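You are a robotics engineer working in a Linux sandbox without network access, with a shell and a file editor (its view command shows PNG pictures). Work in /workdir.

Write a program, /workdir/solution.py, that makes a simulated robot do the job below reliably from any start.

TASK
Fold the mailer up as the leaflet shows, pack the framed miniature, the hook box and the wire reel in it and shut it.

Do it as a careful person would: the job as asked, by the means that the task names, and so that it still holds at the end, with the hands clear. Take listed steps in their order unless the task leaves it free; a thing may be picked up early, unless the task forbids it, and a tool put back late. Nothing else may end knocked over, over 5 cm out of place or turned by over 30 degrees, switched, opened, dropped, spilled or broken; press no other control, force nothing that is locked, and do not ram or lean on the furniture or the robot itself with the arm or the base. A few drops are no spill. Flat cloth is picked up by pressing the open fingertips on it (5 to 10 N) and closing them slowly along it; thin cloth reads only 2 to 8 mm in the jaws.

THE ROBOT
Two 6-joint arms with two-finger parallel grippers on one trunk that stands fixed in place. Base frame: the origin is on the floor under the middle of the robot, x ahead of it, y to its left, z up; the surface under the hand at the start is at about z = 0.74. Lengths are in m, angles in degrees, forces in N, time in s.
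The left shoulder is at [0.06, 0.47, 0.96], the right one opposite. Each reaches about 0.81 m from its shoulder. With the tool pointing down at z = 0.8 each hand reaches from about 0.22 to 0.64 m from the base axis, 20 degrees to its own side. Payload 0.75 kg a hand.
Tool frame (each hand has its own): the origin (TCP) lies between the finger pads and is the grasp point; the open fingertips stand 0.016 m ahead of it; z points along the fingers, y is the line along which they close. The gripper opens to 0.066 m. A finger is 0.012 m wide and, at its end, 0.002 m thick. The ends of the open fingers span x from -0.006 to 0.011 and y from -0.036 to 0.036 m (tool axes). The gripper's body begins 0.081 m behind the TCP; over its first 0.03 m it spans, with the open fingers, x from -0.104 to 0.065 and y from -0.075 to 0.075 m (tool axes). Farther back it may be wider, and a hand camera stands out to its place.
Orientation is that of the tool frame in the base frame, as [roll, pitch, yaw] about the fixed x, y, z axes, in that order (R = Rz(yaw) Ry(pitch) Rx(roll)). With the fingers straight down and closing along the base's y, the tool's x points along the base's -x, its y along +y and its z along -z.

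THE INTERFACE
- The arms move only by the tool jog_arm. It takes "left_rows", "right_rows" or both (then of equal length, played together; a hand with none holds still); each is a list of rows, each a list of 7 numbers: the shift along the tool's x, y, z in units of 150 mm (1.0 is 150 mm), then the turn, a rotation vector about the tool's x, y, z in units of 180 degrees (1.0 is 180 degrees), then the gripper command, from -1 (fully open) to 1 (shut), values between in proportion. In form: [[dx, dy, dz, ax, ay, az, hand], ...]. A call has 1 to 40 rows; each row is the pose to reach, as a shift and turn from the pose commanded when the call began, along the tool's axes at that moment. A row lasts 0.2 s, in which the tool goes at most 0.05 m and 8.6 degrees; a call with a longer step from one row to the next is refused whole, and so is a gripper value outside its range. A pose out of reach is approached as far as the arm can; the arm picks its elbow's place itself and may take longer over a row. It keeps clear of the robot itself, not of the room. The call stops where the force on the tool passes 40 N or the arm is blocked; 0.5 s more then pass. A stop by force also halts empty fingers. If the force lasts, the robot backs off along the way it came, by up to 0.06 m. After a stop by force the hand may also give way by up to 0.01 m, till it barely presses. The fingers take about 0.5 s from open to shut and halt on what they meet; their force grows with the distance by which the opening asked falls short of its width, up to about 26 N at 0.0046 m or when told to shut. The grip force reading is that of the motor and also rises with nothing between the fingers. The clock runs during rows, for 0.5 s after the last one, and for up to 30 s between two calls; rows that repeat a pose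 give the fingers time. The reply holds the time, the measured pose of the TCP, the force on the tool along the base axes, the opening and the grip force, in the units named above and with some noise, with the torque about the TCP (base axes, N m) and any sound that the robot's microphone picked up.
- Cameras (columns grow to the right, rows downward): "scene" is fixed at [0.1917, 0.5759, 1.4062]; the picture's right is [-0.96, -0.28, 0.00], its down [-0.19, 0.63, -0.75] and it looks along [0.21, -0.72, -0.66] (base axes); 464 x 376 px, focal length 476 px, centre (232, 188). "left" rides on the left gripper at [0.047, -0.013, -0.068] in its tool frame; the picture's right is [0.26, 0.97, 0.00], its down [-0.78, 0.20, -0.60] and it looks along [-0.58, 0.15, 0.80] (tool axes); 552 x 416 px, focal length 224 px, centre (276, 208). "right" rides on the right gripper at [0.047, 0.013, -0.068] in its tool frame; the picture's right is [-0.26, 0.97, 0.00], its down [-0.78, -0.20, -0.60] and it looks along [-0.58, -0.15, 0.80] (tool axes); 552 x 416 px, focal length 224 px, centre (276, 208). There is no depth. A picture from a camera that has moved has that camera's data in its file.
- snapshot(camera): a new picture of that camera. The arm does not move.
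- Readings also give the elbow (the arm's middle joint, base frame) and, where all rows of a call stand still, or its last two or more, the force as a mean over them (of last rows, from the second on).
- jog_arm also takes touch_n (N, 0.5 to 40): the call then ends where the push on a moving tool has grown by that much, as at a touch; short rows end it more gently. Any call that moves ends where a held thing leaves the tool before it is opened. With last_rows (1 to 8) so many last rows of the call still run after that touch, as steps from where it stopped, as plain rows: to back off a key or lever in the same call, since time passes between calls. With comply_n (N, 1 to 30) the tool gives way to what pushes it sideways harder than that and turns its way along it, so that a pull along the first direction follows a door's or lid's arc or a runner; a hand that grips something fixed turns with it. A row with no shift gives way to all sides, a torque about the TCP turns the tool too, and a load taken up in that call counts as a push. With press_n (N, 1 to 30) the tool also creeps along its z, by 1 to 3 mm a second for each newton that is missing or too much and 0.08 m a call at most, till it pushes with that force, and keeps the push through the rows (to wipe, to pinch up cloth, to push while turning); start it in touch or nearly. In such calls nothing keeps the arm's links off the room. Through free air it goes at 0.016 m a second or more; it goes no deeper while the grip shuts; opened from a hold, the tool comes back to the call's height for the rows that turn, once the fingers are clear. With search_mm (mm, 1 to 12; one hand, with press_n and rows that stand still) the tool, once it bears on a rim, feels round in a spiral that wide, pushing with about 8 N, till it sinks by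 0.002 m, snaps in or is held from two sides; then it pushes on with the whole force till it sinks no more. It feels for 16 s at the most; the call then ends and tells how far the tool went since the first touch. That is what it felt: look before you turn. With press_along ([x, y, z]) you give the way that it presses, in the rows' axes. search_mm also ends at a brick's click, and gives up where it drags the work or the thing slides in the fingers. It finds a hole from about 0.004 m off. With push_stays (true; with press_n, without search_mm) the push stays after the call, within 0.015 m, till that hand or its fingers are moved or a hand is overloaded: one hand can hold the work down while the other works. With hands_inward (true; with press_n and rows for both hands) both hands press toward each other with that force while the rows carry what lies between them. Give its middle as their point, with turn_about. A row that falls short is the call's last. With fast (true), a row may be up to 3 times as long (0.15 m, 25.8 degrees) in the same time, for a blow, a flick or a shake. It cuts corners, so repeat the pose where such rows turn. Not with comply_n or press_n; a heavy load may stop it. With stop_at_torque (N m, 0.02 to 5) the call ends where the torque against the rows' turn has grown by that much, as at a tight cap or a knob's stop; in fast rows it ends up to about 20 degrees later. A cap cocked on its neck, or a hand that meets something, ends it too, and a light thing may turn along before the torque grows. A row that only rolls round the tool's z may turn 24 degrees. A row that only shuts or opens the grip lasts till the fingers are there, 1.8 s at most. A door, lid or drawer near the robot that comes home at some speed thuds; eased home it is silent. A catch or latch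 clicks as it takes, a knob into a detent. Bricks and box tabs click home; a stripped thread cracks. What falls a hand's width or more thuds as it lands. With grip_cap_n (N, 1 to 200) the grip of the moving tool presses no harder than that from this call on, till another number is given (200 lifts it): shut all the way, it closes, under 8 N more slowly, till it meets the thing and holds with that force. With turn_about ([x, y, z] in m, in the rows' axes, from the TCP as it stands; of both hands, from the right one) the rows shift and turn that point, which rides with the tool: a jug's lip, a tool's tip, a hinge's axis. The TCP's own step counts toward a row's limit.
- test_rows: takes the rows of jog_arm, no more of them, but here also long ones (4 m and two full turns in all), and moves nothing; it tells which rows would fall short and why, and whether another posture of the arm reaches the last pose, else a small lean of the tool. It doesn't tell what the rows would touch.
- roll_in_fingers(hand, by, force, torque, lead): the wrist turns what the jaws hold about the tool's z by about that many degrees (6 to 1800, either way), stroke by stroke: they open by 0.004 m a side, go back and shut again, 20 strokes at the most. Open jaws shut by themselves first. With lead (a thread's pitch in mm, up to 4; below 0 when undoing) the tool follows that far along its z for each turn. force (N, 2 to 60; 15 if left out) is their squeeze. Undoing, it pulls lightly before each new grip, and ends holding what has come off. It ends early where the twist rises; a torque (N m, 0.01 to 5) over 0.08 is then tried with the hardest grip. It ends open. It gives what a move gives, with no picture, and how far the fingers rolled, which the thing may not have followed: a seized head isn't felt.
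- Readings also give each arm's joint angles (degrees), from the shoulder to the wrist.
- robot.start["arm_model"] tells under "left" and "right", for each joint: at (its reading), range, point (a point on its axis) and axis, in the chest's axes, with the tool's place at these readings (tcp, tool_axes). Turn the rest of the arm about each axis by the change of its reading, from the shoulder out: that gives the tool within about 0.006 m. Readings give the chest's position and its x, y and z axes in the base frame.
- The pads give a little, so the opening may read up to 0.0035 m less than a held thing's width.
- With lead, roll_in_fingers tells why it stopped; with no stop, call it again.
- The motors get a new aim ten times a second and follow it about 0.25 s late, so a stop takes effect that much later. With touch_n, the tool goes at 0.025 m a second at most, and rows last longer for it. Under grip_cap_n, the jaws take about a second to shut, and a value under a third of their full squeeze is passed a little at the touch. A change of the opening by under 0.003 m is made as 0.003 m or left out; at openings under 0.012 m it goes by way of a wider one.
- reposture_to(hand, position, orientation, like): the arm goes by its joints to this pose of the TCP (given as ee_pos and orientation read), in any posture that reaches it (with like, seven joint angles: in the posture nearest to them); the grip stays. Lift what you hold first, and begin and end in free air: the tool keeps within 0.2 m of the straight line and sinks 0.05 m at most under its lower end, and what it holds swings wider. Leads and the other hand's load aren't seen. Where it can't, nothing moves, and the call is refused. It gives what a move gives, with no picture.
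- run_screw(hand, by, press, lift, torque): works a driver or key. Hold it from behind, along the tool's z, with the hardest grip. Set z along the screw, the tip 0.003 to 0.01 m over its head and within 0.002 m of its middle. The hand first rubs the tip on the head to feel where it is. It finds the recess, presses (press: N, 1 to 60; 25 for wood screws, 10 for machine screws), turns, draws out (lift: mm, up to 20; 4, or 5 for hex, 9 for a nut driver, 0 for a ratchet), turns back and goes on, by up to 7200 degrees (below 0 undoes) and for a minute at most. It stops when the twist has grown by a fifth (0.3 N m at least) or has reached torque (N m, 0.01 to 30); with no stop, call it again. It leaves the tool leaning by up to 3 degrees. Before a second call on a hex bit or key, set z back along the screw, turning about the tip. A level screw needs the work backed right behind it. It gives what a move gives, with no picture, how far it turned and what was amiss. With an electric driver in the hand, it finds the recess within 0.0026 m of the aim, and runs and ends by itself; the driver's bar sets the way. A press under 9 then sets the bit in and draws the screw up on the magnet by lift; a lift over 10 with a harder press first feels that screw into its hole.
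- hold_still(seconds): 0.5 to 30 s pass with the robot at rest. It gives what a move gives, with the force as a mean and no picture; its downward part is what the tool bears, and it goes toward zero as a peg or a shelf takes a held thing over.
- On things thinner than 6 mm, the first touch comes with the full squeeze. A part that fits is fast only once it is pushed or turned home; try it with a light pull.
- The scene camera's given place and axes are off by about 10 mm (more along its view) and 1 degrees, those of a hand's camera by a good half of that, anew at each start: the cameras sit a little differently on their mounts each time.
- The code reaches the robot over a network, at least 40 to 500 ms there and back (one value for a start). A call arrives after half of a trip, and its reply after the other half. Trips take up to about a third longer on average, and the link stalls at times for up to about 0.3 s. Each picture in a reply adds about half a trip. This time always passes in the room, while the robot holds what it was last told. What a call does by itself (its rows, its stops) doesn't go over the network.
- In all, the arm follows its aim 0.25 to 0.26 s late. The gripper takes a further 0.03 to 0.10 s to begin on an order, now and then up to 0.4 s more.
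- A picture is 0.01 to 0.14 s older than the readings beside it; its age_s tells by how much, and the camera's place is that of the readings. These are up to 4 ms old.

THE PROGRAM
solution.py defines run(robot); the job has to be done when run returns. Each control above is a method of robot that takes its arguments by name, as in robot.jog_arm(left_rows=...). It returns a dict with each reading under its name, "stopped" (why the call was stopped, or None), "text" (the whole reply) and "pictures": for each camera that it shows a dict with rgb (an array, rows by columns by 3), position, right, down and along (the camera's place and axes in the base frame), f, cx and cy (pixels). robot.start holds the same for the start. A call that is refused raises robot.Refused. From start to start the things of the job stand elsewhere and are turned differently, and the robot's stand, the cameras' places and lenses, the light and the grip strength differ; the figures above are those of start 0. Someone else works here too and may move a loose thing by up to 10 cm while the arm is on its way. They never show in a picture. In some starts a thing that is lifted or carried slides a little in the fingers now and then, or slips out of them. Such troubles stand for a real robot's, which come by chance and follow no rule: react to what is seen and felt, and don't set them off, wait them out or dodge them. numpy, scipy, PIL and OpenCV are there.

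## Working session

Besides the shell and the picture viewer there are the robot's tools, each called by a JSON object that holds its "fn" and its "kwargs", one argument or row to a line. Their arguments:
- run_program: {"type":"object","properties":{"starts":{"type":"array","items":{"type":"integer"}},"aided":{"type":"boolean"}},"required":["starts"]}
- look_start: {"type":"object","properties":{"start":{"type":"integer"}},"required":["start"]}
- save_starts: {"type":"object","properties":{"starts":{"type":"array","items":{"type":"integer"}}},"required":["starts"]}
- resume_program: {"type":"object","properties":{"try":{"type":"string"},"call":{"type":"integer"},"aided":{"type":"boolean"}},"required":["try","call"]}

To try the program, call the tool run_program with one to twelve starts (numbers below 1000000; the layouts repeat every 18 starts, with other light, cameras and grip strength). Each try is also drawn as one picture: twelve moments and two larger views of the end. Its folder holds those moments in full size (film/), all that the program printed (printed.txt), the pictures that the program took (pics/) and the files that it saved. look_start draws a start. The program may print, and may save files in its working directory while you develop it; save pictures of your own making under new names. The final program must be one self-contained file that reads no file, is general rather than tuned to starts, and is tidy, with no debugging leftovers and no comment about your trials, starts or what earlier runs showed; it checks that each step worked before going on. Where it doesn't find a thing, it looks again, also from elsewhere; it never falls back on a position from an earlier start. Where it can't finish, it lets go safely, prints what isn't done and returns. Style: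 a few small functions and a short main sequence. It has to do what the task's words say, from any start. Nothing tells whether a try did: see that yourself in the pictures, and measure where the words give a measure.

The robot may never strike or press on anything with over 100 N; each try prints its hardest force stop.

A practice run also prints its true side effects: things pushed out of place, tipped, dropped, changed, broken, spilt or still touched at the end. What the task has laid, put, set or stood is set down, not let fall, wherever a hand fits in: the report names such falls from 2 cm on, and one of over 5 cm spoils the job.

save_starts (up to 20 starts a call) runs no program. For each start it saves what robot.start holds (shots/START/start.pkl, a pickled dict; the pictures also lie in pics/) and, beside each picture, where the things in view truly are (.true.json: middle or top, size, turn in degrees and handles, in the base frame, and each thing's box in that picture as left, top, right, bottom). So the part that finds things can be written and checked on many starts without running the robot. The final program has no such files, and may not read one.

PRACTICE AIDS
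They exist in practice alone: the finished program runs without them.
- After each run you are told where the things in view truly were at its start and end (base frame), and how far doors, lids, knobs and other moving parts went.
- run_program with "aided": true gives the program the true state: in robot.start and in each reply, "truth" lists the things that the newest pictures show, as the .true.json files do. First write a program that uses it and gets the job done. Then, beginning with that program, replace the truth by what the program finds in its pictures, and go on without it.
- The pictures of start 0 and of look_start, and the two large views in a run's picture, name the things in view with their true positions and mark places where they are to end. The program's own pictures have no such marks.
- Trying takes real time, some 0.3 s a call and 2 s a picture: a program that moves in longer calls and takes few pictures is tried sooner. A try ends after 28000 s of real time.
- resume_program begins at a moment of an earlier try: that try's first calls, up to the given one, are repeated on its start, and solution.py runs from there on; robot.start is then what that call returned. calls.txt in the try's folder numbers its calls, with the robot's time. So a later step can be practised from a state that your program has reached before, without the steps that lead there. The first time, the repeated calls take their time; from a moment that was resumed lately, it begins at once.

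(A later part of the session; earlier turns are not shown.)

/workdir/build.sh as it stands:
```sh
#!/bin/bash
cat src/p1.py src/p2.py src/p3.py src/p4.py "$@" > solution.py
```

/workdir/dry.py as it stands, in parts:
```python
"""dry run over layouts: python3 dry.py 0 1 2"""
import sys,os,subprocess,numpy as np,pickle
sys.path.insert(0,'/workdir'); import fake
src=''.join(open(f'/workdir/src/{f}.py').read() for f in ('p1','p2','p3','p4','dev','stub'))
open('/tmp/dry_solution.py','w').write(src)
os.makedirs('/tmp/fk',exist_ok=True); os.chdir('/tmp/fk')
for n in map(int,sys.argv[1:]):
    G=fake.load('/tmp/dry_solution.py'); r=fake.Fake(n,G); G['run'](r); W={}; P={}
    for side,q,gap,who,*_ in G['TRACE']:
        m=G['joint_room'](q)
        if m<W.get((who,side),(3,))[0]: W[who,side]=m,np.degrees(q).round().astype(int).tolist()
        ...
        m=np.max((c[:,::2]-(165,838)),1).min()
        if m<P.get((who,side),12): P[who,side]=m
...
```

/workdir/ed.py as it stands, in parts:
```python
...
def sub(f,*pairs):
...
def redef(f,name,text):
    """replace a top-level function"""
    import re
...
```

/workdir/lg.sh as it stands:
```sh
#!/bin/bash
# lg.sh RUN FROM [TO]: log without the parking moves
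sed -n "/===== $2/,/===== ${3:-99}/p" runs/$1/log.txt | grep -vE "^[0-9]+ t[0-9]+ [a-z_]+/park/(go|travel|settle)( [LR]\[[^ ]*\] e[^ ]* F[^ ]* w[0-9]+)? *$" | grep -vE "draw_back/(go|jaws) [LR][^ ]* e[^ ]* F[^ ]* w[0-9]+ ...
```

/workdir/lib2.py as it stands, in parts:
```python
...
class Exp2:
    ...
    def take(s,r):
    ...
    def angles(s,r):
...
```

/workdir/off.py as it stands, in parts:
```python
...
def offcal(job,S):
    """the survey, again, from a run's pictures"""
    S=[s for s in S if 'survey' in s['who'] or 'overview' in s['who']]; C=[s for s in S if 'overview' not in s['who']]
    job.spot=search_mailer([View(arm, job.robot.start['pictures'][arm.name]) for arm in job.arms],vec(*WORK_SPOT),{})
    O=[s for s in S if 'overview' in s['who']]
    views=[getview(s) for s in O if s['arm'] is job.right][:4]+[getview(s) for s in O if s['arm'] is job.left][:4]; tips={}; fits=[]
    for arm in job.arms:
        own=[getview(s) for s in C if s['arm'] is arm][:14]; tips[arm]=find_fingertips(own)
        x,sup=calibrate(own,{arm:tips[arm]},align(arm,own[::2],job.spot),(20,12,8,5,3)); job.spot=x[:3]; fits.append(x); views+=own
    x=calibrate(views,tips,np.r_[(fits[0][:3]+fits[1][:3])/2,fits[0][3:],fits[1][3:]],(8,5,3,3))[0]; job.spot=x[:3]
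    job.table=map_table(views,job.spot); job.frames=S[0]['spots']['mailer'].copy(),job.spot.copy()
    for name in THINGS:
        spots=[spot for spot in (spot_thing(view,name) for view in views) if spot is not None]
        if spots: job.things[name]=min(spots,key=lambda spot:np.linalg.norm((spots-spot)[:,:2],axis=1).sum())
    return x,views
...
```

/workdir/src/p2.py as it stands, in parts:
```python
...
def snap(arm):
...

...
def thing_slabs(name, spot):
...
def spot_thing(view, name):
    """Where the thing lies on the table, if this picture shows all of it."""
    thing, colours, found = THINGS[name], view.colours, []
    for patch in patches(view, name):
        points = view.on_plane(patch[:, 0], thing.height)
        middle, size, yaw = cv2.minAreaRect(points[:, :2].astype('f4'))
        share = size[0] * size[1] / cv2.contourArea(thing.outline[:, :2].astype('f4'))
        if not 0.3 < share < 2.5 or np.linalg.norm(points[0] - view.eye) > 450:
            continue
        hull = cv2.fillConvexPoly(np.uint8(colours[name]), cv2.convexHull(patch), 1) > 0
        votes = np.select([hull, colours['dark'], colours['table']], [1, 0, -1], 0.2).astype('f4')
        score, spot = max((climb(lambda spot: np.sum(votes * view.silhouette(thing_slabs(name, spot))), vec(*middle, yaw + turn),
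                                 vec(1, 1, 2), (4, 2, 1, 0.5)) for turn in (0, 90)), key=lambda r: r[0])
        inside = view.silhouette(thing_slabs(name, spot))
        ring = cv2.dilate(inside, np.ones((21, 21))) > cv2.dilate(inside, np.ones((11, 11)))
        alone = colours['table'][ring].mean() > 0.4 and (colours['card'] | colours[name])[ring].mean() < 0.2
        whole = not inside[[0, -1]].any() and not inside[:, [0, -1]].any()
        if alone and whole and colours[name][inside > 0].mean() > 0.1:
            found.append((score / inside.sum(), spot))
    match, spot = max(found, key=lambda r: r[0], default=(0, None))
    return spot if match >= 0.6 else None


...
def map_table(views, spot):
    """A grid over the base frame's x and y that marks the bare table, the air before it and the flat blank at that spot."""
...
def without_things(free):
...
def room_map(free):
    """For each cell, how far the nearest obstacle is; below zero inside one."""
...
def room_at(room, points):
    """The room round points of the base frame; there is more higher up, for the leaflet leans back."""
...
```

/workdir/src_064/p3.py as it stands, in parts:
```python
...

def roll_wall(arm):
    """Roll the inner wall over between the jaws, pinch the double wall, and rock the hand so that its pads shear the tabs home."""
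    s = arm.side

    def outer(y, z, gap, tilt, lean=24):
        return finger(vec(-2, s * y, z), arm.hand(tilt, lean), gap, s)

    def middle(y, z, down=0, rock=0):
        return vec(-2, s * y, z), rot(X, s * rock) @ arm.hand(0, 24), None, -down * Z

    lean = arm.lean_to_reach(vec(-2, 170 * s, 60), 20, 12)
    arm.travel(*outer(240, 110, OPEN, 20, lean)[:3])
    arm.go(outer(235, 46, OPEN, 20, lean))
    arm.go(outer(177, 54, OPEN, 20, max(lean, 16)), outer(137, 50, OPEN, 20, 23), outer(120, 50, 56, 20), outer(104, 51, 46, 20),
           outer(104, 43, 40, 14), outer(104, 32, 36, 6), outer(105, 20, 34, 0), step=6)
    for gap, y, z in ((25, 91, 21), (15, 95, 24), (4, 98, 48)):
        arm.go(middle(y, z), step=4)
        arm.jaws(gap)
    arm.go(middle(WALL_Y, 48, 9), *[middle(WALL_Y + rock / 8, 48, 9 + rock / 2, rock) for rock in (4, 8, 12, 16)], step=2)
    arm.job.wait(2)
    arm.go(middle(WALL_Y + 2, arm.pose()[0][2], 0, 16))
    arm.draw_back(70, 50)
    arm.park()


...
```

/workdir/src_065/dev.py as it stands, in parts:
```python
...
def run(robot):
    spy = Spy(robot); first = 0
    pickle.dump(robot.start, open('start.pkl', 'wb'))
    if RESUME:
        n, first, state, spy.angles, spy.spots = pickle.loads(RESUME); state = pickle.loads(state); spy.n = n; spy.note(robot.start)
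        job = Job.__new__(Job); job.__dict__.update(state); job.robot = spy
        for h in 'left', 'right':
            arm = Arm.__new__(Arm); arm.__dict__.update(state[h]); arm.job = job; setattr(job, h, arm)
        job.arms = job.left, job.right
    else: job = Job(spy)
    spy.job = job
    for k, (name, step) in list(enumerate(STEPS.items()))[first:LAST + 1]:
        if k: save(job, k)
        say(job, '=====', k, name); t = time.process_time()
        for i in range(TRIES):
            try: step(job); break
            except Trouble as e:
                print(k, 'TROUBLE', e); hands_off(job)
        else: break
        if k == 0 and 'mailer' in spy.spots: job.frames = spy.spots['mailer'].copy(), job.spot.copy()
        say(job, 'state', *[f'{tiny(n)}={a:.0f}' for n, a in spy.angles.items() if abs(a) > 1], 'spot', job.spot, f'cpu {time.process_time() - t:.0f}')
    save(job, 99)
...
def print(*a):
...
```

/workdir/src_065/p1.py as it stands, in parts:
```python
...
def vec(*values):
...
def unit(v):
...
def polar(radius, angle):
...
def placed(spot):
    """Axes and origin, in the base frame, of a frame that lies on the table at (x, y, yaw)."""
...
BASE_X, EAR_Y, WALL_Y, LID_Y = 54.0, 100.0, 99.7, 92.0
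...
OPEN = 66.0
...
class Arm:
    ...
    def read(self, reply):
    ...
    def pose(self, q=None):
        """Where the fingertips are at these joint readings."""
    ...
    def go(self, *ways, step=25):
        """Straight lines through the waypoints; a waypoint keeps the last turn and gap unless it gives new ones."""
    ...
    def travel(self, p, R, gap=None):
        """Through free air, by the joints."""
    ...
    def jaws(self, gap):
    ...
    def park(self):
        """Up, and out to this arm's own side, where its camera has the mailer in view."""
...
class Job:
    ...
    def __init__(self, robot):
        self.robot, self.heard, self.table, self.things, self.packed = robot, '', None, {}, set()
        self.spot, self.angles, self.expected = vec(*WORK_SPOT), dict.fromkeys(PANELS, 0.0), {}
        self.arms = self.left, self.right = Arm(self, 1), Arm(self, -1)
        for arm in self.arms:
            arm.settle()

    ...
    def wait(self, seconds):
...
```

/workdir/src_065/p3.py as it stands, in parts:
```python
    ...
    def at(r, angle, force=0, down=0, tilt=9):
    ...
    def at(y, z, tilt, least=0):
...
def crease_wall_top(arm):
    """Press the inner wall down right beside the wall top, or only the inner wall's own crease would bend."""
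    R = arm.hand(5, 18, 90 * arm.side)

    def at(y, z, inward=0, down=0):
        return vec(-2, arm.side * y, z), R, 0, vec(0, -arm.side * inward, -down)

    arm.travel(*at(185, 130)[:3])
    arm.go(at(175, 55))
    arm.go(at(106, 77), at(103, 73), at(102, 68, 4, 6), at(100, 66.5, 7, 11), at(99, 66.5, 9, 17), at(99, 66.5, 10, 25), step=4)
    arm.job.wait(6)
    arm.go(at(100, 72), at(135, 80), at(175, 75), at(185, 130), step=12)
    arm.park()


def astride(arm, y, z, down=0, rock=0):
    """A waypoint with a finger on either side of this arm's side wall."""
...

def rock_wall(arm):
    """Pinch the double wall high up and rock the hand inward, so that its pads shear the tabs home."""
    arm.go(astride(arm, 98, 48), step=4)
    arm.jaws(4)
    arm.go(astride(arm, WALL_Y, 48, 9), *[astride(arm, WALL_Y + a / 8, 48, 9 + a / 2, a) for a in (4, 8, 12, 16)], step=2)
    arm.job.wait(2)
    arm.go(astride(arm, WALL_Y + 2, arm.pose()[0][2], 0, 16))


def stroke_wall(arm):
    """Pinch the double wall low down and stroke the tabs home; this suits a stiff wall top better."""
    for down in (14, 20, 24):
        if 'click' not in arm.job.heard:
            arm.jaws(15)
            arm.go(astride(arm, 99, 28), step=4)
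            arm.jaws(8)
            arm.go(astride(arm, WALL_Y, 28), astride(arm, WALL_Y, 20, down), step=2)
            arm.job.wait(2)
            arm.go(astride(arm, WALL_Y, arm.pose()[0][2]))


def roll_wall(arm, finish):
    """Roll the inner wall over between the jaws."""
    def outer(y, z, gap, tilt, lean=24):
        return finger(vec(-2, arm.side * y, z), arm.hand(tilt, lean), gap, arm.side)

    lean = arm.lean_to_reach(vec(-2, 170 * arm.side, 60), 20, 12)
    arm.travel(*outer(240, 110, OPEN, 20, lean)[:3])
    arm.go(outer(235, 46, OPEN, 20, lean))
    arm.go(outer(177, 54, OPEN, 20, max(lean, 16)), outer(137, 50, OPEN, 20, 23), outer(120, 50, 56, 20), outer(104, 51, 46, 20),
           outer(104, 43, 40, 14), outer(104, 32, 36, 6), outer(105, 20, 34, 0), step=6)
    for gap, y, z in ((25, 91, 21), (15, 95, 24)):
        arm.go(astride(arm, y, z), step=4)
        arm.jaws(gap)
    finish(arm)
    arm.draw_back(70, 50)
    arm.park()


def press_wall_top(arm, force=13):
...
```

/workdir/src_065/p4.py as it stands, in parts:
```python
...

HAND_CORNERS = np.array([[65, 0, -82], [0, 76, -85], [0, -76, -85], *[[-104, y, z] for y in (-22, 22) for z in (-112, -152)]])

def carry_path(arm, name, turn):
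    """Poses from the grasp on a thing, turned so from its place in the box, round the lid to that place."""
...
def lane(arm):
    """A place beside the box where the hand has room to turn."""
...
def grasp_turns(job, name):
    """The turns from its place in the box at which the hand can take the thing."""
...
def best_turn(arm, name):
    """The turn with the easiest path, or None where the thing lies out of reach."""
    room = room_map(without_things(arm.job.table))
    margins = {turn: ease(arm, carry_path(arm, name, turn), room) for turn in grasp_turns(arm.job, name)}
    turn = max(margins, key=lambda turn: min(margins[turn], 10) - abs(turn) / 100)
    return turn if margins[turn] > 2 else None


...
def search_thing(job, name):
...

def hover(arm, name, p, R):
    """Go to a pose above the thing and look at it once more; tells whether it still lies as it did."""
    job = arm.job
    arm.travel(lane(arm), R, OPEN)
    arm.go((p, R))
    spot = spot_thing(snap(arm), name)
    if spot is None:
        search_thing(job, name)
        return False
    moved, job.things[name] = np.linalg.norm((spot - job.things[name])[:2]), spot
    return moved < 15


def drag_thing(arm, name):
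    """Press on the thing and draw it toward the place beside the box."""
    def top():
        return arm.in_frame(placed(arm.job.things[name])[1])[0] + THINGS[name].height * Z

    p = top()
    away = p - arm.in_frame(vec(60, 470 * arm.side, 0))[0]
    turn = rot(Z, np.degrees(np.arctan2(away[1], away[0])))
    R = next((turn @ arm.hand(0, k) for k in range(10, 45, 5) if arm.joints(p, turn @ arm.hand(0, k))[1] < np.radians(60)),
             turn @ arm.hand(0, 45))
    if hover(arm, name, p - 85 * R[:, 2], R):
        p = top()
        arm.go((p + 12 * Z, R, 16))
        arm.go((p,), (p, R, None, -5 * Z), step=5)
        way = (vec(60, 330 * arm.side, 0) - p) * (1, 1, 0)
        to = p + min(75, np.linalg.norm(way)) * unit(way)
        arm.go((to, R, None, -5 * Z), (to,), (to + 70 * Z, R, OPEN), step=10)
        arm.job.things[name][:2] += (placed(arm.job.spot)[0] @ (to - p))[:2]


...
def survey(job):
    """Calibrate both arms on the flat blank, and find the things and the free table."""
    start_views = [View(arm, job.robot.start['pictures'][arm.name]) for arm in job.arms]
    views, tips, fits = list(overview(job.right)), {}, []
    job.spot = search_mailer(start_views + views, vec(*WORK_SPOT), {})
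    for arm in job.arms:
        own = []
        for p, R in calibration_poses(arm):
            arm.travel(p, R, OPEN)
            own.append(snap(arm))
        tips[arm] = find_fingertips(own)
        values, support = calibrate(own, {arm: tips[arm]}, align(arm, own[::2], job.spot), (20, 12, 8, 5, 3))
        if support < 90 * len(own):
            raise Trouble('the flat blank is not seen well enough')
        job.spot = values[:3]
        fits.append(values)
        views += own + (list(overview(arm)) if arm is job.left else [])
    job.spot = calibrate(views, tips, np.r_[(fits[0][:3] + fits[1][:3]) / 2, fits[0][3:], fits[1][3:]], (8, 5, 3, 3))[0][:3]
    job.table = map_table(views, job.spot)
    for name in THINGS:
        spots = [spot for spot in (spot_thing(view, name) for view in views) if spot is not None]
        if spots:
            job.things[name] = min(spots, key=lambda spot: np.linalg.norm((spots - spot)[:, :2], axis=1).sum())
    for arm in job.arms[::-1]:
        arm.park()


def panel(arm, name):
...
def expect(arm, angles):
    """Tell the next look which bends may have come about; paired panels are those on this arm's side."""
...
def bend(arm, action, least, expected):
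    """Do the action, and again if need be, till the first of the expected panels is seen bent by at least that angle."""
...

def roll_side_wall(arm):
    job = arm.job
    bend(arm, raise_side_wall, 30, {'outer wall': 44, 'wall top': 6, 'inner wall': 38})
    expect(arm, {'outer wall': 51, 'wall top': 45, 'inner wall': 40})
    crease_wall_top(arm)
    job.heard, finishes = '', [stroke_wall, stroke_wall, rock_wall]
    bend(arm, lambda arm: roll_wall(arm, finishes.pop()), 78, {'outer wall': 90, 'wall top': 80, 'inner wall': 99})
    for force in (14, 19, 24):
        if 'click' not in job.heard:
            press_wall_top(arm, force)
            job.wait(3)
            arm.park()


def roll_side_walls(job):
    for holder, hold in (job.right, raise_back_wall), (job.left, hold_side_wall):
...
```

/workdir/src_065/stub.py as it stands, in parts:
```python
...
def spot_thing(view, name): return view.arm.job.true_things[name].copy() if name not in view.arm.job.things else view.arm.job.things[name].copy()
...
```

View /workdir/v/a.png

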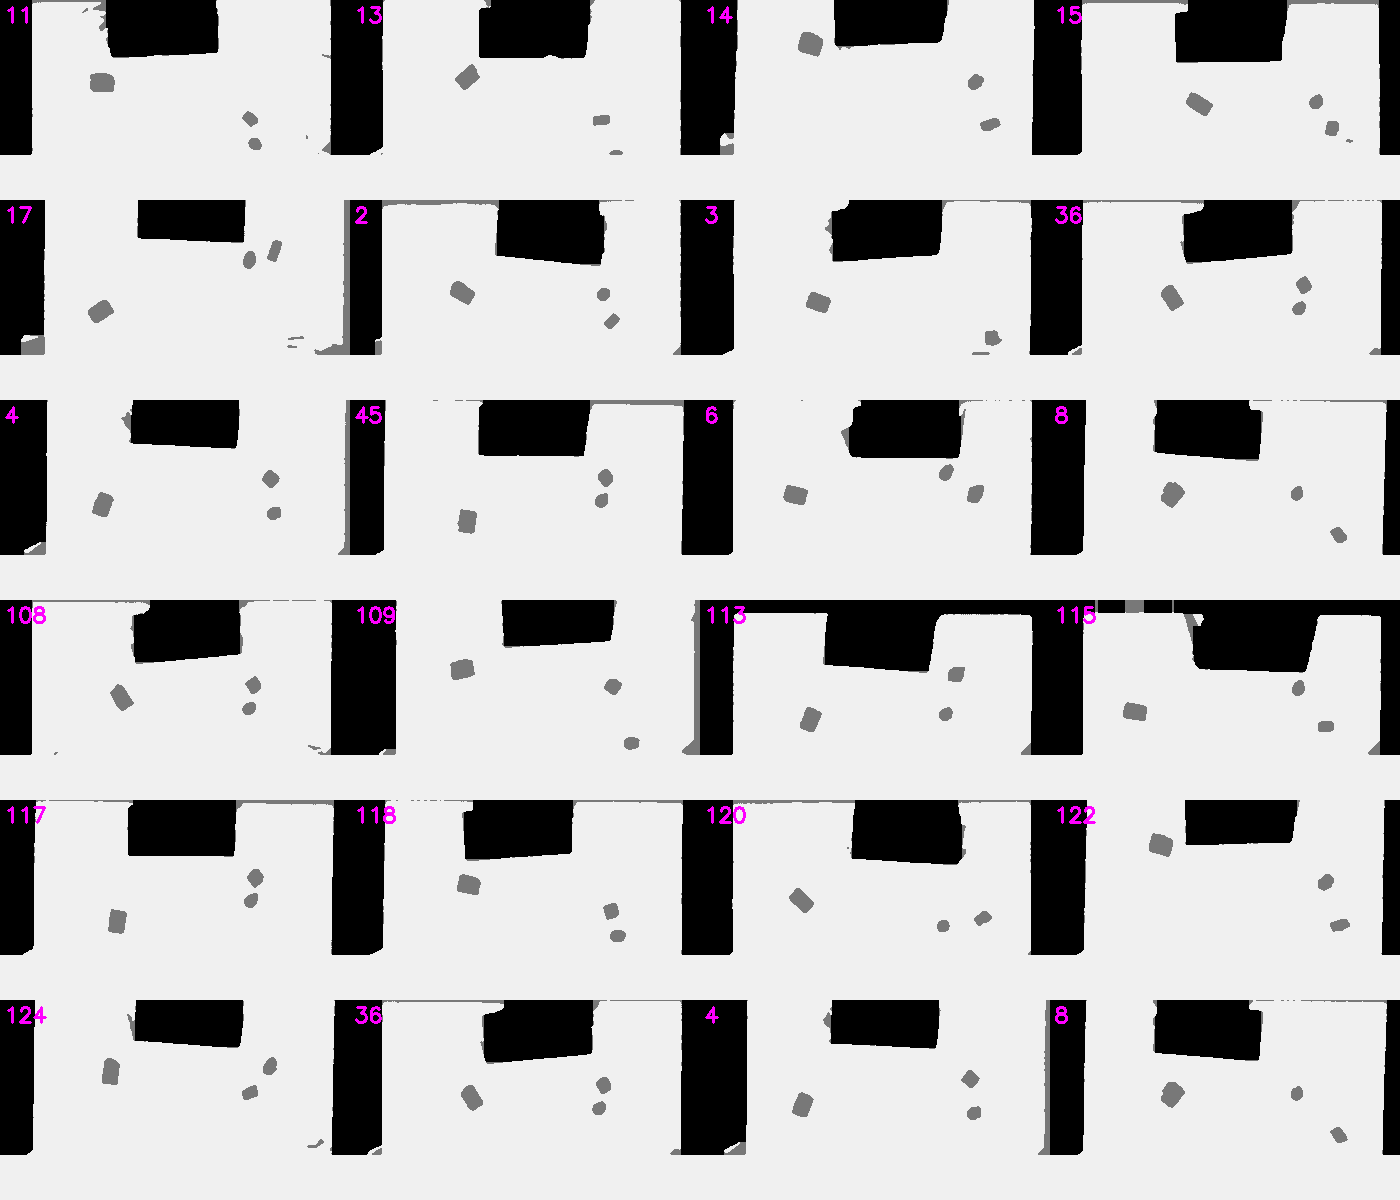

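```bash
cd /workdir && export OMP_NUM_THREADS=1 && python3 - <<'E'
from ed import *
sub('p2',"""        if not 0.3 < share < 2.5 or np.linalg.norm(points[0] - view.eye) > 450:
            continue
""","""        on_table = room_at(view.arm.job.room, placed((*middle, 0))[1][None])[0] > 0
        if not (0.3 < share < 2.5 and on_table and np.linalg.norm(points[0] - view.eye) < 450):
            continue
""")
sub('p1',"""        self.robot, self.heard, self.table, self.things, self.packed = robot, '', None, {}, set()
""","""        self.robot, self.heard, self.things, self.packed = robot, '', {}, set()
        self.table = self.room = None
""")
sub('p4',"""    job.table = map_table(views, job.spot)
""","""    job.table = map_table(views, job.spot)
    job.room = room_map(without_things(job.table))
""")
redef('p4','ease','''
def room_among_things(job, name, points):
    """How far points of the mailer's frame lie from the other things on the table."""
    axes, origin = placed(job.spot)
    outlines = [thing_slabs(other, spot)[0][0, :, :2].astype('f4') for other, spot in job.things.items() if other != name]
    return min((-cv2.pointPolygonTest(outline, point[:2], True) for outline in outlines for point in points @ axes.T + origin),
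               default=99)


def ease(arm, name, turn):
    """The least margin of the joints, and of the hand from the other things, the leaflet, the mailer and the robot's stand."""
    path = carry_path(arm, name, turn)
    (axes, origin), (p, R) = placed(arm.job.spot), path[0]
    beside_fingers = room_among_things(arm.job, name, p + FINGER_CORNERS @ R.T)
    path = [(q, R) for q in np.linspace(lane(arm), p + 80 * Z, 5)] + path
    joints = np.array([arm.joints(p, R) for p, R in path])
    if abs(np.diff(joints, axis=0)).max() > 2:
        return -99
    corners = np.vstack([p + HAND_CORNERS @ R.T for p, R in path[:-5]])
    in_base = corners @ axes.T + origin
    margins = [room_at(arm.job.room, in_base), np.max(in_base[:, ::2] - (170, 845), 1),
               np.max(abs(corners) - (56, 105, 66), 1), np.max(abs(corners - 58 * X) - (8, 148, 230), 1)]
    return min(beside_fingers, np.min(margins) / 3, *map(joint_room, joints))
''')
sub('p4',"""HAND_CORNERS = np""","""FINGER_CORNERS = np.array([[x, y, 0] for x in (-10, 10) for y in (-40, 40)])
HAND_CORNERS = np""","""    room = room_map(without_things(arm.job.table))
    margins = {turn: ease(arm, carry_path(arm, name, turn), room) for turn in grasp_turns(arm.job, name)}
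""","""    margins = {turn: ease(arm, name, turn) for turn in grasp_turns(arm.job, name)}
""")
redef('p4','hover','''
def hover(arm, name, p, R):
    """Go to a pose above the thing and look at it once more; tells whether it still lies as it did."""
    job, before = arm.job, arm.job.things[name]
    arm.travel(lane(arm), R, OPEN)
    for share in 1, 0.7:
        arm.go((share * p + (1 - share) * lane(arm), R))
        view = snap(arm)
        seen = {other: spot for other in job.things if (spot := spot_thing(view, other)) is not None}
        job.things |= seen
        if name in seen:
            arm.go((p, R))
            return np.linalg.norm((seen[name] - before)[:2]) < 15
    search_thing(job, name)
    return False


def drag_way(arm, name):
    """The shift that brings the thing nearest to a place beside the box, and keeps it clear of the other things."""
    axes, origin = placed(arm.job.spot)
    points = (thing_slabs(name, arm.job.things[name])[0][0] - origin) @ axes

    def cost(shift):
        rooms = [room_among_things(arm.job, name, points + share * shift) for share in (0.2, 0.4, 0.6, 0.8, 1)]
        crowding = 20 * max(0, 4 - min(rooms)) + 5 * max(0, 25 - rooms[-1])
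        return np.linalg.norm(points.mean(0) + shift - vec(60, 330 * arm.side, 0)) + crowding

    return min((vec(*polar(length, way), 0) for length in (35, 75) for way in range(0, 360, 15)), key=cost)
''')
sub('p4',"""        way = (vec(60, 330 * arm.side, 0) - p) * (1, 1, 0)
        to = p + min(75, np.linalg.norm(way)) * unit(way)
""","""        to = p + drag_way(arm, name)
""","""    \"\"\"Press on the thing and draw it toward the place beside the box.\"\"\"""","""    \"\"\"Press on the thing and draw it to where it is easier to take.\"\"\"""")
# side walls
sub('p3',"""at(99, 66.5, 10, 25), step=4)
""","""at(99, 66.5, 10, 25), step=4)
    arm.go(at(99, 66.5, 10, 25 + np.clip(27 - arm.force[2], 0, 7)))
""")
redef('p3','stroke_wall','')
redef('p3','rock_wall','''
def rock_wall(arm, z, most):
    """Pinch the double wall at that height and rock the hand inward, so that its pads shear the tabs home."""
    arm.go(astride(arm, 98, z), step=4)
    arm.jaws(4)
    arm.go(*[astride(arm, WALL_Y + a / 8, z, 9 + a / 2, a) for a in np.linspace(0, most, 5)], step=2)
    arm.job.wait(2)
    arm.go(astride(arm, WALL_Y + 2, arm.pose()[0][2], 0, most))
''')
sub('p3',"def roll_wall(arm, finish):","def roll_wall(arm):","""    finish(arm)
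""","""    for z, most in ((48, 16), (53, 18), (51, 22)):
        rock_wall(arm, z, most)
        if 'click' in arm.job.heard:
            break
        arm.jaws(15)
""")
redef('p4','roll_side_wall','''
def roll_side_wall(arm):
    job = arm.job
    bend(arm, raise_side_wall, 30, {'outer wall': 44, 'wall top': 6, 'inner wall': 38})
    if job.angles[panel(arm, 'wall top')] < 30:
        expect(arm, {'outer wall': 51, 'wall top': 45, 'inner wall': 40})
        crease_wall_top(arm)
    job.heard = ''
    bend(arm, roll_wall, 78, {'outer wall': 90, 'wall top': 80, 'inner wall': 99})
    for force in (14, 19, 24):
        if 'click' not in job.heard:
            press_wall_top(arm, force)
            job.wait(3)
            arm.park()
''')
s=open('off.py').read()
s=s.replace("job.table=map_table(views,job.spot); job.frames","job.table=map_table(views,job.spot); job.room=room_map(without_things(job.table)); job.frames").replace("job.spot=x[:3]\n    for arm,own in zip(job.arms,x[3:].reshape(2,-1))","job.spot=x[:3]; job.room=room_map(without_things(job.table))\n    for arm,own in zip(job.arms,x[3:].reshape(2,-1))")
open('off.py','w').write(s)
sub('dev',"        job.arms = job.left, job.right\n","        job.arms = job.left, job.right\n        if not hasattr(job, 'room'): job.room = room_map(without_things(job.table))\n")
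E
python3 --version; cat src/stub.py; grep -h "raise_side_wall" -A6 runs/065_*/log.txt | grep "look err" | head -30
```

```text
Python 3.13.15

# ---- dry-run stubs
def survey(job):
    T = {t['name']: t for t in job.robot.start['truth']}
    sp = lambda t, add=0: vec(t['centre'][0] * 1000, t['centre'][1] * 1000, t['yaw'] + add)
    job.spot = sp(T['mailer'], 90); job.robot.note(job.robot.start)
    job.true_things = {n: sp(t, 90 * (k == 'hook box')) for k in THINGS for n, t in T.items() if n == k}
    job.things = dict(job.true_things)
    free = np.ones((200, 350), 'u1'); leaf = [t for n, t in T.items() if 'leaflet' in n]
    x0 = (leaf[0]['centre'][0] * 1000 - 40) if leaf else 640
    free[int((x0 - 100) / 4):] = 0
    for n, s in job.things.items():
        cv2.fillConvexPoly(free, np.int32((thing_slabs(n, s)[0][0][:, :2] - MAP_CORNER) / CELL)[:, ::-1], 0)
    job.table = free
    for arm in job.arms: arm.park()
STEPS['look the table over'] = survey
def spot_thing(view, name): return view.arm.job.true_things[name].copy() if name not in view.arm.job.things else view.arm.job.things[name].copy()
_pinch, _carry = pinch, carry
def pinch(arm, p, R, thickness, force=0):
    arm.job.robot.r.least = (thickness - 1) / 1000; _pinch(arm, p, R, thickness, force)
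_press = press
def press(arm, *a):
    _press(arm, *a); arm.width = 0
def carry(arm, name, path):
    arm.job.robot.r.least = (THINGS[name].width - 1) / 1000; _carry(arm, name, path); arm.job.robot.r.least = .002
_play = Arm.play
TRACE = []
def play(arm, rows):
    f, who = sys._getframe(1), []
    while f:
        if f.f_code.co_name not in ('take_back_ear', 'go', 'travel', 'jaws', 'pinch', '_pinch', 'press', 'attempt', 'run', '<module>', '__enter__', '__exit__', 'held', 'bend', '<lambda>'): who.append(f.f_code.co_name)
        f = f.f_back
    for q, gap in rows: TRACE.append((arm.side, q, gap, '/'.join(who[:3][::-1]), arm.job.spot.copy(), dict(arm.job.angles), dict(arm.job.expected), arm.job.other(arm).aim, arm.job.other(arm).gap))
    _play(arm, rows)
Arm.play = play
GIVE = 0 * GIVE
_order = Arm.order
def order(arm, q):
    arm.way = np.zeros(6); return _order(arm, q)
Arm.order = order
_plan = best_turn
def best_turn(arm, name):
    p = _plan(arm, name)
    if p is None: _print('   no plan', name, arm.job.things[name])
    return p
def seen_in_box(view, name): return True
# look err [-0.5 -0.   0.8] 
# look err [0.9 1.  0.1] 
# look err [-0.7 -1.4  0.2] 
# look err [ 1.   1.7 -0.9] Lt 80/88 Li 99/93 Ri 36/42 
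# look err [-0.4 -1.  -0.7] 
# look err [ 0.1  0.9 -0.6] 
# look err [ 0.1 -1.3  0.5] Li 14/41 
# look err [1.5 1.1 0.5] Lt 80/86 Ri 17/44 
# look err [-0.3 -1.1  0.1] 
# look err [ 0.3  0.2 -0.4] Ri 17/42 
# look err [ 0.3 -0.5 -0.2] 
# look err [ 0.9  1.1 -0.3] 
# look err [ 0.7 -0.1  0.7] Li 37/23 
# look err [1.2 1.4 0.6] 
# look err [ 0.1 -0.3 -0.4] 
# look err [ 0.7  1.1 -1. ] Ri 17/38 
# look err [-0.9 -0.6 -0. ] Rfe 92/87 
# look err [-0.6  2.5 -0.4] Ri 16/38 
# look err [-0.3 -0.3  0.2] 
# look err [0.2 0.4 0.4] 
# look err [-0.2 -1.2 -0.4] Li 40/34 
# look err [ 1.6  0.  -0.3] Ri 39/34 Rt 3/9 
# look err [ 0.2 -2.3 -0.3] Li 31/18 
# look err [ 0.2  0.7 -0.8] Ri 35/30 
```

```bash
cd /workdir && export OMP_NUM_THREADS=1 && python3 - <<'E'
from ed import *
sub('p4',"""    if job.angles[panel(arm, 'wall top')] < 30:
""","""    if arm.name not in job.creased:
""","""        crease_wall_top(arm)
""","""        crease_wall_top(arm)
        job.creased.add(arm.name)
""")
sub('p1',"self.things, self.packed = robot, '', {}, set()","self.things, self.creased, self.packed = robot, '', {}, set(), set()")
sub('dev',"        if not hasattr(job, 'room'):","        if not hasattr(job, 'creased'): job.creased = set()\n        if not hasattr(job, 'room'):")
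sub('stub',"    job.table = free\n","    job.table = free; job.room = room_map(without_things(free))\n")
E
(python3 dry.py 0 1 2 3 4 5 6 7 8 > v/d1.txt 2>&1 & python3 dry.py 9 10 11 12 13 14 15 16 17 > v/d2.txt 2>&1; wait); cat v/d1.txt v/d2.txt | cut -c1-170 | head -120
```

```text
0 clock 1282
   no plan framed miniature [609. 253. 102.]
1 clock 1303
2 clock 1285
3 clock 1288
4 clock 1279
5 clock 1278
6 clock 1283
7 clock 1280
8 clock 1280
9 clock 1276
10 clock 1288
11 clock 1277
12 clock 1282
13 clock 1290
   no plan framed miniature [705. 265.  75.]
   no plan framed miniature [632.6 284.4  75. ]
14 clock 1354 
   J fold_back_ears/fold_back_ear/over_bend -1 -1 [65, 18, 130, -64, 18, -176] 
   P fold_back_ears/fold_back_ear/lift_flap -1 -15 
   P fold_back_ears/fold_back_ear -1 -17 
   P fold_back_ears/fold_back_ear/over_bend -1 1 
   P start_walls/bend_back_wall/steer_back_wall -1 -2
   no plan framed miniature [ 483.   92. -121.]
15 clock 1326
   no plan hook box [ 519. -293.  201.]
   no plan hook box [ 454.  -330.5  201. ]
16 clock 1322
   no plan hook box [ 680. -395.   70.]
   no plan hook box [ 607.6 -375.6   70. ]
   no plan wire reel [ 645. -297.  -63.]
17 clock 1349
```

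```bash
cd /workdir && W=230 ./lg.sh 065_start122 1 3 | grep -v more_views | head -90
```

```text
# ===== 1 bring the blank within reach
# look err [0.3 0.3 0.1] 
118 press/go R[-1,-1,14] e[-1,-1,-1] F[-1,1,2] w66 
119 press/go R[0,-1,2] e[0,-1,-1] F[-1,2,13] w66 
120 slide_to/go R[-77,39,2] e[15,1,-1] F[5,-8,12] w66 M[-80,30,8,1,0]
# state spot [365. -15.   0.] cpu 0
# ===== 2 fold the back ears
# look err [ 0.4 -0.2 -0.1] 
128 press/go R[-2,-26,13] e[0,-1,-2] F[0,-1,2] w0 
129 press/go R[-4,-25,3] e[-2,0,0] F[-1,4,17] w0 M[-4,5,1,1,0]
# look err [ 1.3  0.7 -0.4] 
133 lift_flap/go L[77,122,12] e[-2,-1,-3] F[2,1,1] w66 
134 lift_flap/go L[77,120,5] e[-2,5,-1] F[-14,9,10] w66 
135 lift_flap/go L[77,119,5] e[-2,4,-1] F[-4,0,14] w65 
136 lift_flap/go L[77,115,6] e[-2,0,-1] F[-4,8,1] w66 
137 lift_flap/go L[80,113,9] e[1,-3,3] F[-2,7,-2] w66 Lbe=4 M[-2,1,0,1,0]
138 lift_flap/go L[79,102,37] e[0,-2,0] F[2,5,0] w66 Lbe=39
139 lift_flap/wait R[-3,-29,3] e[-1,-2,0] F[-1,0,21] w0 Lbe=41
140 lift_flap/go L[73,129,18] e[-3,2,-3] F[-4,0,2] w66 Lbe=18
141 fold_back_ear/go L[76,113,20] e[1,1,-1] F[-6,1,2] w66 
142 over_bend/go L[81,55,25] e[3,2,4] F[-5,2,2] w30 Lbe=147
143 over_bend/wait L[81,55,24] e[3,2,3] F[-5,1,2] w30 R[-3,-29,3] e[-2,-2,0] F[0,1,21] w0 
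144 over_bend/go L[78,85,48] e[1,2,-1] F[11,-1,-3] w61 Lbe=87
# look err [ 0.3  0.3 -0.6] 
# look err [ 0.9  0.5 -0.5] 
154 press/go L[-5,26,11] e[-3,1,-4] F[-5,1,2] w0 
155 press/go L[-2,26,3] e[0,1,0] F[8,-2,18] w0 
# look err [ 2.1  1.6 -0.4] 
164 lift_flap/go R[80,-123,13] e[0,-1,0] F[0,1,2] w66 
165 lift_flap/go R[81,-118,4] e[1,-3,-1] F[-1,-15,7] w66 
166 lift_flap/go R[80,-119,4] e[0,-3,-1] F[0,1,13] w66 
167 lift_flap/go R[81,-118,5] e[1,-3,-1] F[1,-12,0] w66 
168 lift_flap/go R[82,-115,6] e[2,0,1] F[1,-11,-2] w66 M[-5,4,2,1,0]
169 lift_flap/go R[82,-106,33] e[2,-2,-3] F[0,-5,-1] w66 Rbe=34
170 lift_flap/wait L[-4,27,2] e[-1,4,-1] F[1,1,21] w0 Rbe=36
171 lift_flap/go R[78,-127,19] e[-2,0,-1] F[0,4,-3] w66 !right hand out of reach, approached as far as the arm can: row 12 (row 12: the arm can't take that pose from this posture; short by 0.007 m and 2.0 de Rbe=15
172 go/settle 
173 fold_back_ear/go R[75,-125,20] e[-5,-13,-1] F[1,3,-1] w66 !right hand out of reach, approached as far as the arm can: row 1 (row 1: the arm can't take that pose from this posture; short by 0.009 m and 2.0 degr 
174 go/settle 
# PRINT the right arm does not reach
# look err [ 2.   1.9 -0.4] Rbe 10/15 
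188 fold_back_ear/go R[80,-114,20] e[0,-2,-1] F[-1,-4,2] w66 
189 over_bend/go R[80,-54,22] e[0,-1,1] F[0,-5,2] w30 Rbe=156
190 over_bend/wait L[-2,24,3] e[-2,3,0] F[1,1,20] w0 R[80,-53,22] e[0,0,1] F[0,-4,2] w30 
191 over_bend/go R[79,-84,48] e[-1,-1,-1] F[0,5,-2] w61 Rbe=93
# look err [ 2.   1.7 -0.3] 
# state Rbe=93 Lbe=87 spot [371.2 -28.1 -33. ] cpu 3
# ===== 3 start the front and back walls
```

```bash
cd /workdir && ./build.sh && python3 - <<'E'
import re,ast
s=open('solution.py').read(); t=ast.parse(s)
names=[n.name for n in ast.walk(t) if isinstance(n,(ast.FunctionDef,ast.ClassDef))]+[x.id for n in t.body if isinstance(n,ast.Assign) for x in ast.walk(n.targets[0]) if isinstance(x,ast.Name)]
print([n for n in names if len(re.findall(r'\b'+n+r'\b',s))<2], len(s.splitlines()), max(map(len,s.splitlines())))
E
./build.sh src/dev.py
```

```text
['run'] 1614 136
```

{"fn": "run_program", "kwargs": {
  "starts": [4,36,122,110,111,114,119,121,123,125,134,142],
  "aided": true
}}

```text
start 4: the program ran to its end; ended at 1586 s after 747 calls; force stops 0; side effects: none; picture: runs/066_start4/film.png
truly, at the start (base frame, m): mailer middle [0.361, -0.108, 0.741], turned -70.0 degrees; framed miniature middle [0.476, 0.288, 0.748], turned 160.0 degrees; mailer inside top [0.365, -0.106, 0.743], turned -70.0 degrees; hook box middle [0.583, -0.372, 0.748], turned 49.0 degrees; wire reel middle [0.451, -0.389, 0.748], turned 88.0 degrees; mailer right inner wall middle [0.432, -0.299, 0.741], turned to 0.0 degrees (shut 90.0, open 0.0); mailer right front ear middle [0.325, -0.253, 0.741], turned to -0.0 degrees (shut 90.0, open 0.0); mailer right wall top middle [0.42, -0.267, 0.741], turned to 0.0 degrees (shut 90.0, open 0.0); mailer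 right outer wall middle [0.408, -0.234, 0.741], turned to -0.0 degrees (shut 90.0, open 0.0); mailer left wall top middle [0.302, 0.052, 0.741], turned to 0.0 degrees (shut 90.0, open 0.0); mailer left outer wall middle [0.314, 0.019, 0.741], turned to -0.0 degrees (shut 90.0, open 0.0); mailer left inner wall middle [0.29, 0.084, 0.741], turned to 0.0 degrees (shut 90.0, open 0.0); mailer left front ear middle [0.239, -0.021, 0.741], turned to -0.0 degrees (shut 90.0, open 0.0); mailer right back ear middle [0.483, -0.194, 0.741], turned to 0.0 degrees (shut 90.0, open 0.0); mailer left back ear middle [0.397, 0.038, 0.741], turned to 0.0 degrees (shut 90.0, open 0.0); mailer front wall middle [0.281, -0.137, 0.741], turned to -0.0 degrees (shut 90.0, open 0.0)
truly, at the end (base frame, m): mailer middle [0.372, -0.011, 0.741], turned -89.0 degrees; framed miniature middle [0.37, 0.023, 0.751], turned 2.0 degrees; mailer inside top [0.376, -0.011, 0.743], turned -89.0 degrees; hook box middle [0.403, -0.043, 0.751], turned 91.0 degrees; wire reel middle [0.358, -0.048, 0.751], turned 102.0 degrees; mailer right wall top middle [0.374, -0.111, 0.805], turned to 81.6 degrees (shut 90.0, open 0.0); mailer left wall top middle [0.37, 0.089, 0.805], turned to 83.0 degrees (shut 90.0, open 0.0); mailer right outer wall middle [0.374, -0.115, 0.773], turned to 89.6 degrees (shut 90.0, open 0.0); mailer left outer wall middle [0.37, 0.092, 0.773], turned to 89.6 degrees (shut 90.0, open 0.0); mailer right inner wall middle [0.374, -0.107, 0.775], turned to 97.7 degrees (shut 90.0, open 0.0); mailer right lid wing middle [0.375, -0.099, 0.78], turned to 100.7 degrees (shut 90.0, open 0.0); mailer left inner wall middle [0.37, 0.085, 0.774], turned to 96.3 degrees (shut 90.0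, open 0.0); mailer left lid wing middle [0.371, 0.077, 0.779], turned to 98.5 degrees (shut 90.0, open 0.0); mailer lid middle [0.372, -0.011, 0.802], turned to 91.3 degrees (shut 90.0, open 0.0); mailer front wall middle [0.317, -0.012, 0.773], turned to 89.3 degrees (shut 90.0, open 0.0); mailer tuck flap middle [0.32, -0.012, 0.772], turned to 88.3 degrees (shut 90.0, open 0.0)
truly, parts that move: mailer right inner wall turns from 90 (shut) to 0 (open) degrees: 0 at the start, 0 to 102.3 on the way, 97.7 at the end; mailer right front ear turns from 90 (shut) to 0 (open) degrees: -0 at the start, -18.4 to 154.3 on the way, 89.5 at the end; mailer right wall top turns from 90 (shut) to 0 (open) degrees: 0 at the start, 0 to 93.6 on the way, 81.6 at the end; mailer right outer wall turns from 90 (shut) to 0 (open) degrees: -0 at the start, -0.1 to 90.4 on the way, 89.6 at the end; mailer left wall top turns from 90 (shut) to 0 (open) degrees: 0 at the start, -0.1 to 92.4 on the way, 83 at the end; mailer left outer wall turns from 90 (shut) to 0 (open) degrees: -0 at the start, -0 to 90.4 on the way, 89.6 at the end; mailer left inner wall turns from 90 (shut) to 0 (open) degrees: 0 at the start, -0.3 to 101.6 on the way, 96.3 at the end; mailer left front ear turns from 90 (shut) to 0 (open) degrees: -0 at the start, -18.4 to 151.3 on the way, 89.5 at the end

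start 36: the program ran to its end; ended at 1694 s after 748 calls; force stops 0; side effects: none; picture: runs/066_start36/film.png
truly, at the start (base frame, m): mailer middle [0.347, -0.091, 0.741], turned -91.0 degrees; framed miniature middle [0.506, 0.205, 0.748], turned 32.0 degrees; mailer inside top [0.351, -0.091, 0.743], turned -91.0 degrees; hook box middle [0.554, -0.313, 0.748], turned -148.0 degrees; wire reel middle [0.465, -0.297, 0.748], turned 95.0 degrees; mailer left front ear middle [0.265, 0.035, 0.741], turned to -0.0 degrees (shut 90.0, open 0.0); mailer left outer wall middle [0.35, 0.044, 0.741], turned to -0.0 degrees (shut 90.0, open 0.0); mailer left wall top middle [0.35, 0.079, 0.741], turned to 0.0 degrees (shut 90.0, open 0.0); mailer left inner wall middle [0.351, 0.113, 0.741], turned to 0.0 degrees (shut 90.0, open 0.0); mailer right inner wall middle [0.342, -0.295, 0.741], turned to 0.0 degrees (shut 90.0, open 0.0); mailer front wall middle [0.261, -0.089, 0.741], turned to 0.0 degrees (shut 90.0, open 0.0); mailer left back ear middle [0.433, 0.031, 0.741], turned to 0.0 degrees (shut 90.0, open 0.0); mailer right wall top middle [0.343, -0.261, 0.741], turned to 0.0 degrees (shut 90.0, open 0.0); mailer right back ear middle [0.428, -0.216, 0.741], turned to 0.0 degrees (shut 90.0, open 0.0); mailer right outer wall middle [0.343, -0.226, 0.741], turned to -0.0 degrees (shut 90.0, open 0.0); mailer right lid wing middle [0.514, -0.21, 0.741], turned to 0.0 degrees (shut 90.0, open 0.0)
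truly, at the end (base frame, m): mailer middle [0.37, -0.013, 0.741], turned -89.0 degrees; framed miniature middle [0.377, 0.02, 0.751], turned 0.0 degrees; mailer inside top [0.374, -0.013, 0.743], turned -89.0 degrees; hook box middle [0.402, -0.052, 0.751], turned -90.0 degrees; wire reel middle [0.354, -0.055, 0.751], turned 100.0 degrees; mailer left wall top middle [0.369, 0.087, 0.805], turned to 80.0 degrees (shut 90.0, open 0.0); mailer right wall top middle [0.371, -0.114, 0.805], turned to 81.9 degrees (shut 90.0, open 0.0); mailer left outer wall middle [0.369, 0.09, 0.773], turned to 89.6 degrees (shut 90.0, open 0.0); mailer right outer wall middle [0.371, -0.117, 0.773], turned to 89.6 degrees (shut 90.0, open 0.0); mailer left inner wall middle [0.369, 0.083, 0.775], turned to 99.3 degrees (shut 90.0, open 0.0); mailer right inner wall middle [0.371, -0.11, 0.774], turned to 97.4 degrees (shut 90.0, open 0.0); mailer left lid wing middle [0.371, 0.076, 0.779], turned to 97.2 degrees (shut 90.0, open 0.0); mailer right lid wing middle [0.372, -0.102, 0.779], turned to 97.3 degrees (shut 90.0, open 0.0); mailer right back ear middle [0.401, -0.113, 0.771], turned to 89.5 degrees (shut 90.0, open 0.0); mailer lid middle [0.371, -0.013, 0.802], turned to 91.3 degrees (shut 90.0, open 0.0); mailer front wall middle [0.316, -0.014, 0.773], turned to 89.4 degrees (shut 90.0, open 0.0)
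truly, parts that move: mailer left front ear turns from 90 (shut) to 0 (open) degrees: -0 at the start, -12.5 to 152.1 on the way, 89.5 at the end; mailer left outer wall turns from 90 (shut) to 0 (open) degrees: -0 at the start, -0.1 to 90.7 on the way, 89.6 at the end; mailer left wall top turns from 90 (shut) to 0 (open) degrees: 0 at the start, 0 to 85.3 on the way, 80 at the end; mailer left inner wall turns from 90 (shut) to 0 (open) degrees: 0 at the start, 0 to 111.2 on the way, 99.3 at the end; mailer right inner wall turns from 90 (shut) to 0 (open) degrees: 0 at the start, 0 to 100.5 on the way, 97.4 at the end; mailer front wall turns from 90 (shut) to 0 (open) degrees: 0 at the start, 0 to 141 on the way, 89.4 at the end; mailer left back ear turns from 90 (shut) to 0 (open) degrees: 0 at the start, 0 to 156 on the way, 89.5 at the end; mailer right wall top turns from 90 (shut) to 0 (open) degrees: 0 at the start, -0.1 to 87.9 on the way, 81.9 at the end

start 122: the program ran to its end; ended at 1630 s after 806 calls; force stops 0; side effects: none; picture: runs/066_start122/film.png
truly, at the start (base frame, m): mailer middle [0.412, -0.097, 0.741], turned -129.0 degrees; framed miniature middle [0.705, 0.265, 0.748], turned 75.0 degrees; mailer inside top [0.415, -0.099, 0.743], turned -129.0 degrees; hook box middle [0.404, -0.448, 0.748], turned 110.0 degrees; wire reel middle [0.568, -0.389, 0.748], turned 67.0 degrees; mailer left front ear middle [0.424, 0.053, 0.741], turned to -0.0 degrees (shut 90.0, open 0.0); mailer front wall middle [0.346, -0.043, 0.741], turned to 0.0 degrees (shut 90.0, open 0.0); mailer left outer wall middle [0.496, 0.009, 0.741], turned to -0.0 degrees (shut 90.0, open 0.0); mailer left wall top middle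 [0.518, 0.036, 0.741], turned to 0.0 degrees (shut 90.0, open 0.0); mailer right inner wall middle [0.285, -0.256, 0.741], turned to 0.0 degrees (shut 90.0, open 0.0); mailer right back ear middle [0.401, -0.246, 0.741], turned to 0.0 degrees (shut 90.0, open 0.0); mailer right wall top middle [0.306, -0.229, 0.741], turned to 0.0 degrees (shut 90.0, open 0.0); mailer left inner wall middle [0.54, 0.063, 0.741], turned to 0.0 degrees (shut 90.0, open 0.0); mailer right outer wall middle [0.328, -0.202, 0.741], turned to -0.0 degrees (shut 90.0, open 0.0); mailer right lid wing middle [0.473, -0.292, 0.741], turned to 0.0 degrees (shut 90.0, open 0.0); mailer right front ear middle [0.269, -0.141, 0.741], turned to -0.0 degrees (shut 90.0, open 0.0)
truly, at the end (base frame, m): mailer middle [0.373, -0.012, 0.741], turned -93.0 degrees; framed miniature middle [0.378, 0.023, 0.751], turned -2.0 degrees; mailer inside top [0.377, -0.012, 0.743], turned -93.0 degrees; hook box middle [0.404, -0.049, 0.751], turned -93.0 degrees; wire reel middle [0.359, -0.05, 0.751], turned 85.0 degrees; mailer left wall top middle [0.378, 0.088, 0.805], turned to 86.6 degrees (shut 90.0, open 0.0); mailer right wall top middle [0.369, -0.112, 0.805], turned to 80.7 degrees (shut 90.0, open 0.0); mailer left outer wall middle [0.378, 0.092, 0.773], turned to 89.6 degrees (shut 90.0, open 0.0); mailer right outer wall middle [0.368, -0.115, 0.773], turned to 89.6 degrees (shut 90.0, open 0.0); mailer right inner wall middle [0.369, -0.108, 0.775], turned to 98.6 degrees (shut 90.0, open 0.0); mailer left inner wall middle [0.378, 0.084, 0.774], turned to 92.7 degrees (shut 90.0, open 0.0); mailer left lid wing middle [0.379, 0.077, 0.779], turned to 96.6 degrees (shut 90.0, open 0.0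); mailer right lid wing middle [0.37, -0.1, 0.779], turned to 98.5 degrees (shut 90.0, open 0.0); mailer lid middle [0.374, -0.012, 0.802], turned to 91.3 degrees (shut 90.0, open 0.0); mailer front wall middle [0.319, -0.009, 0.773], turned to 89.3 degrees (shut 90.0, open 0.0); mailer tuck flap middle [0.322, -0.009, 0.772], turned to 88.3 degrees (shut 90.0, open 0.0)
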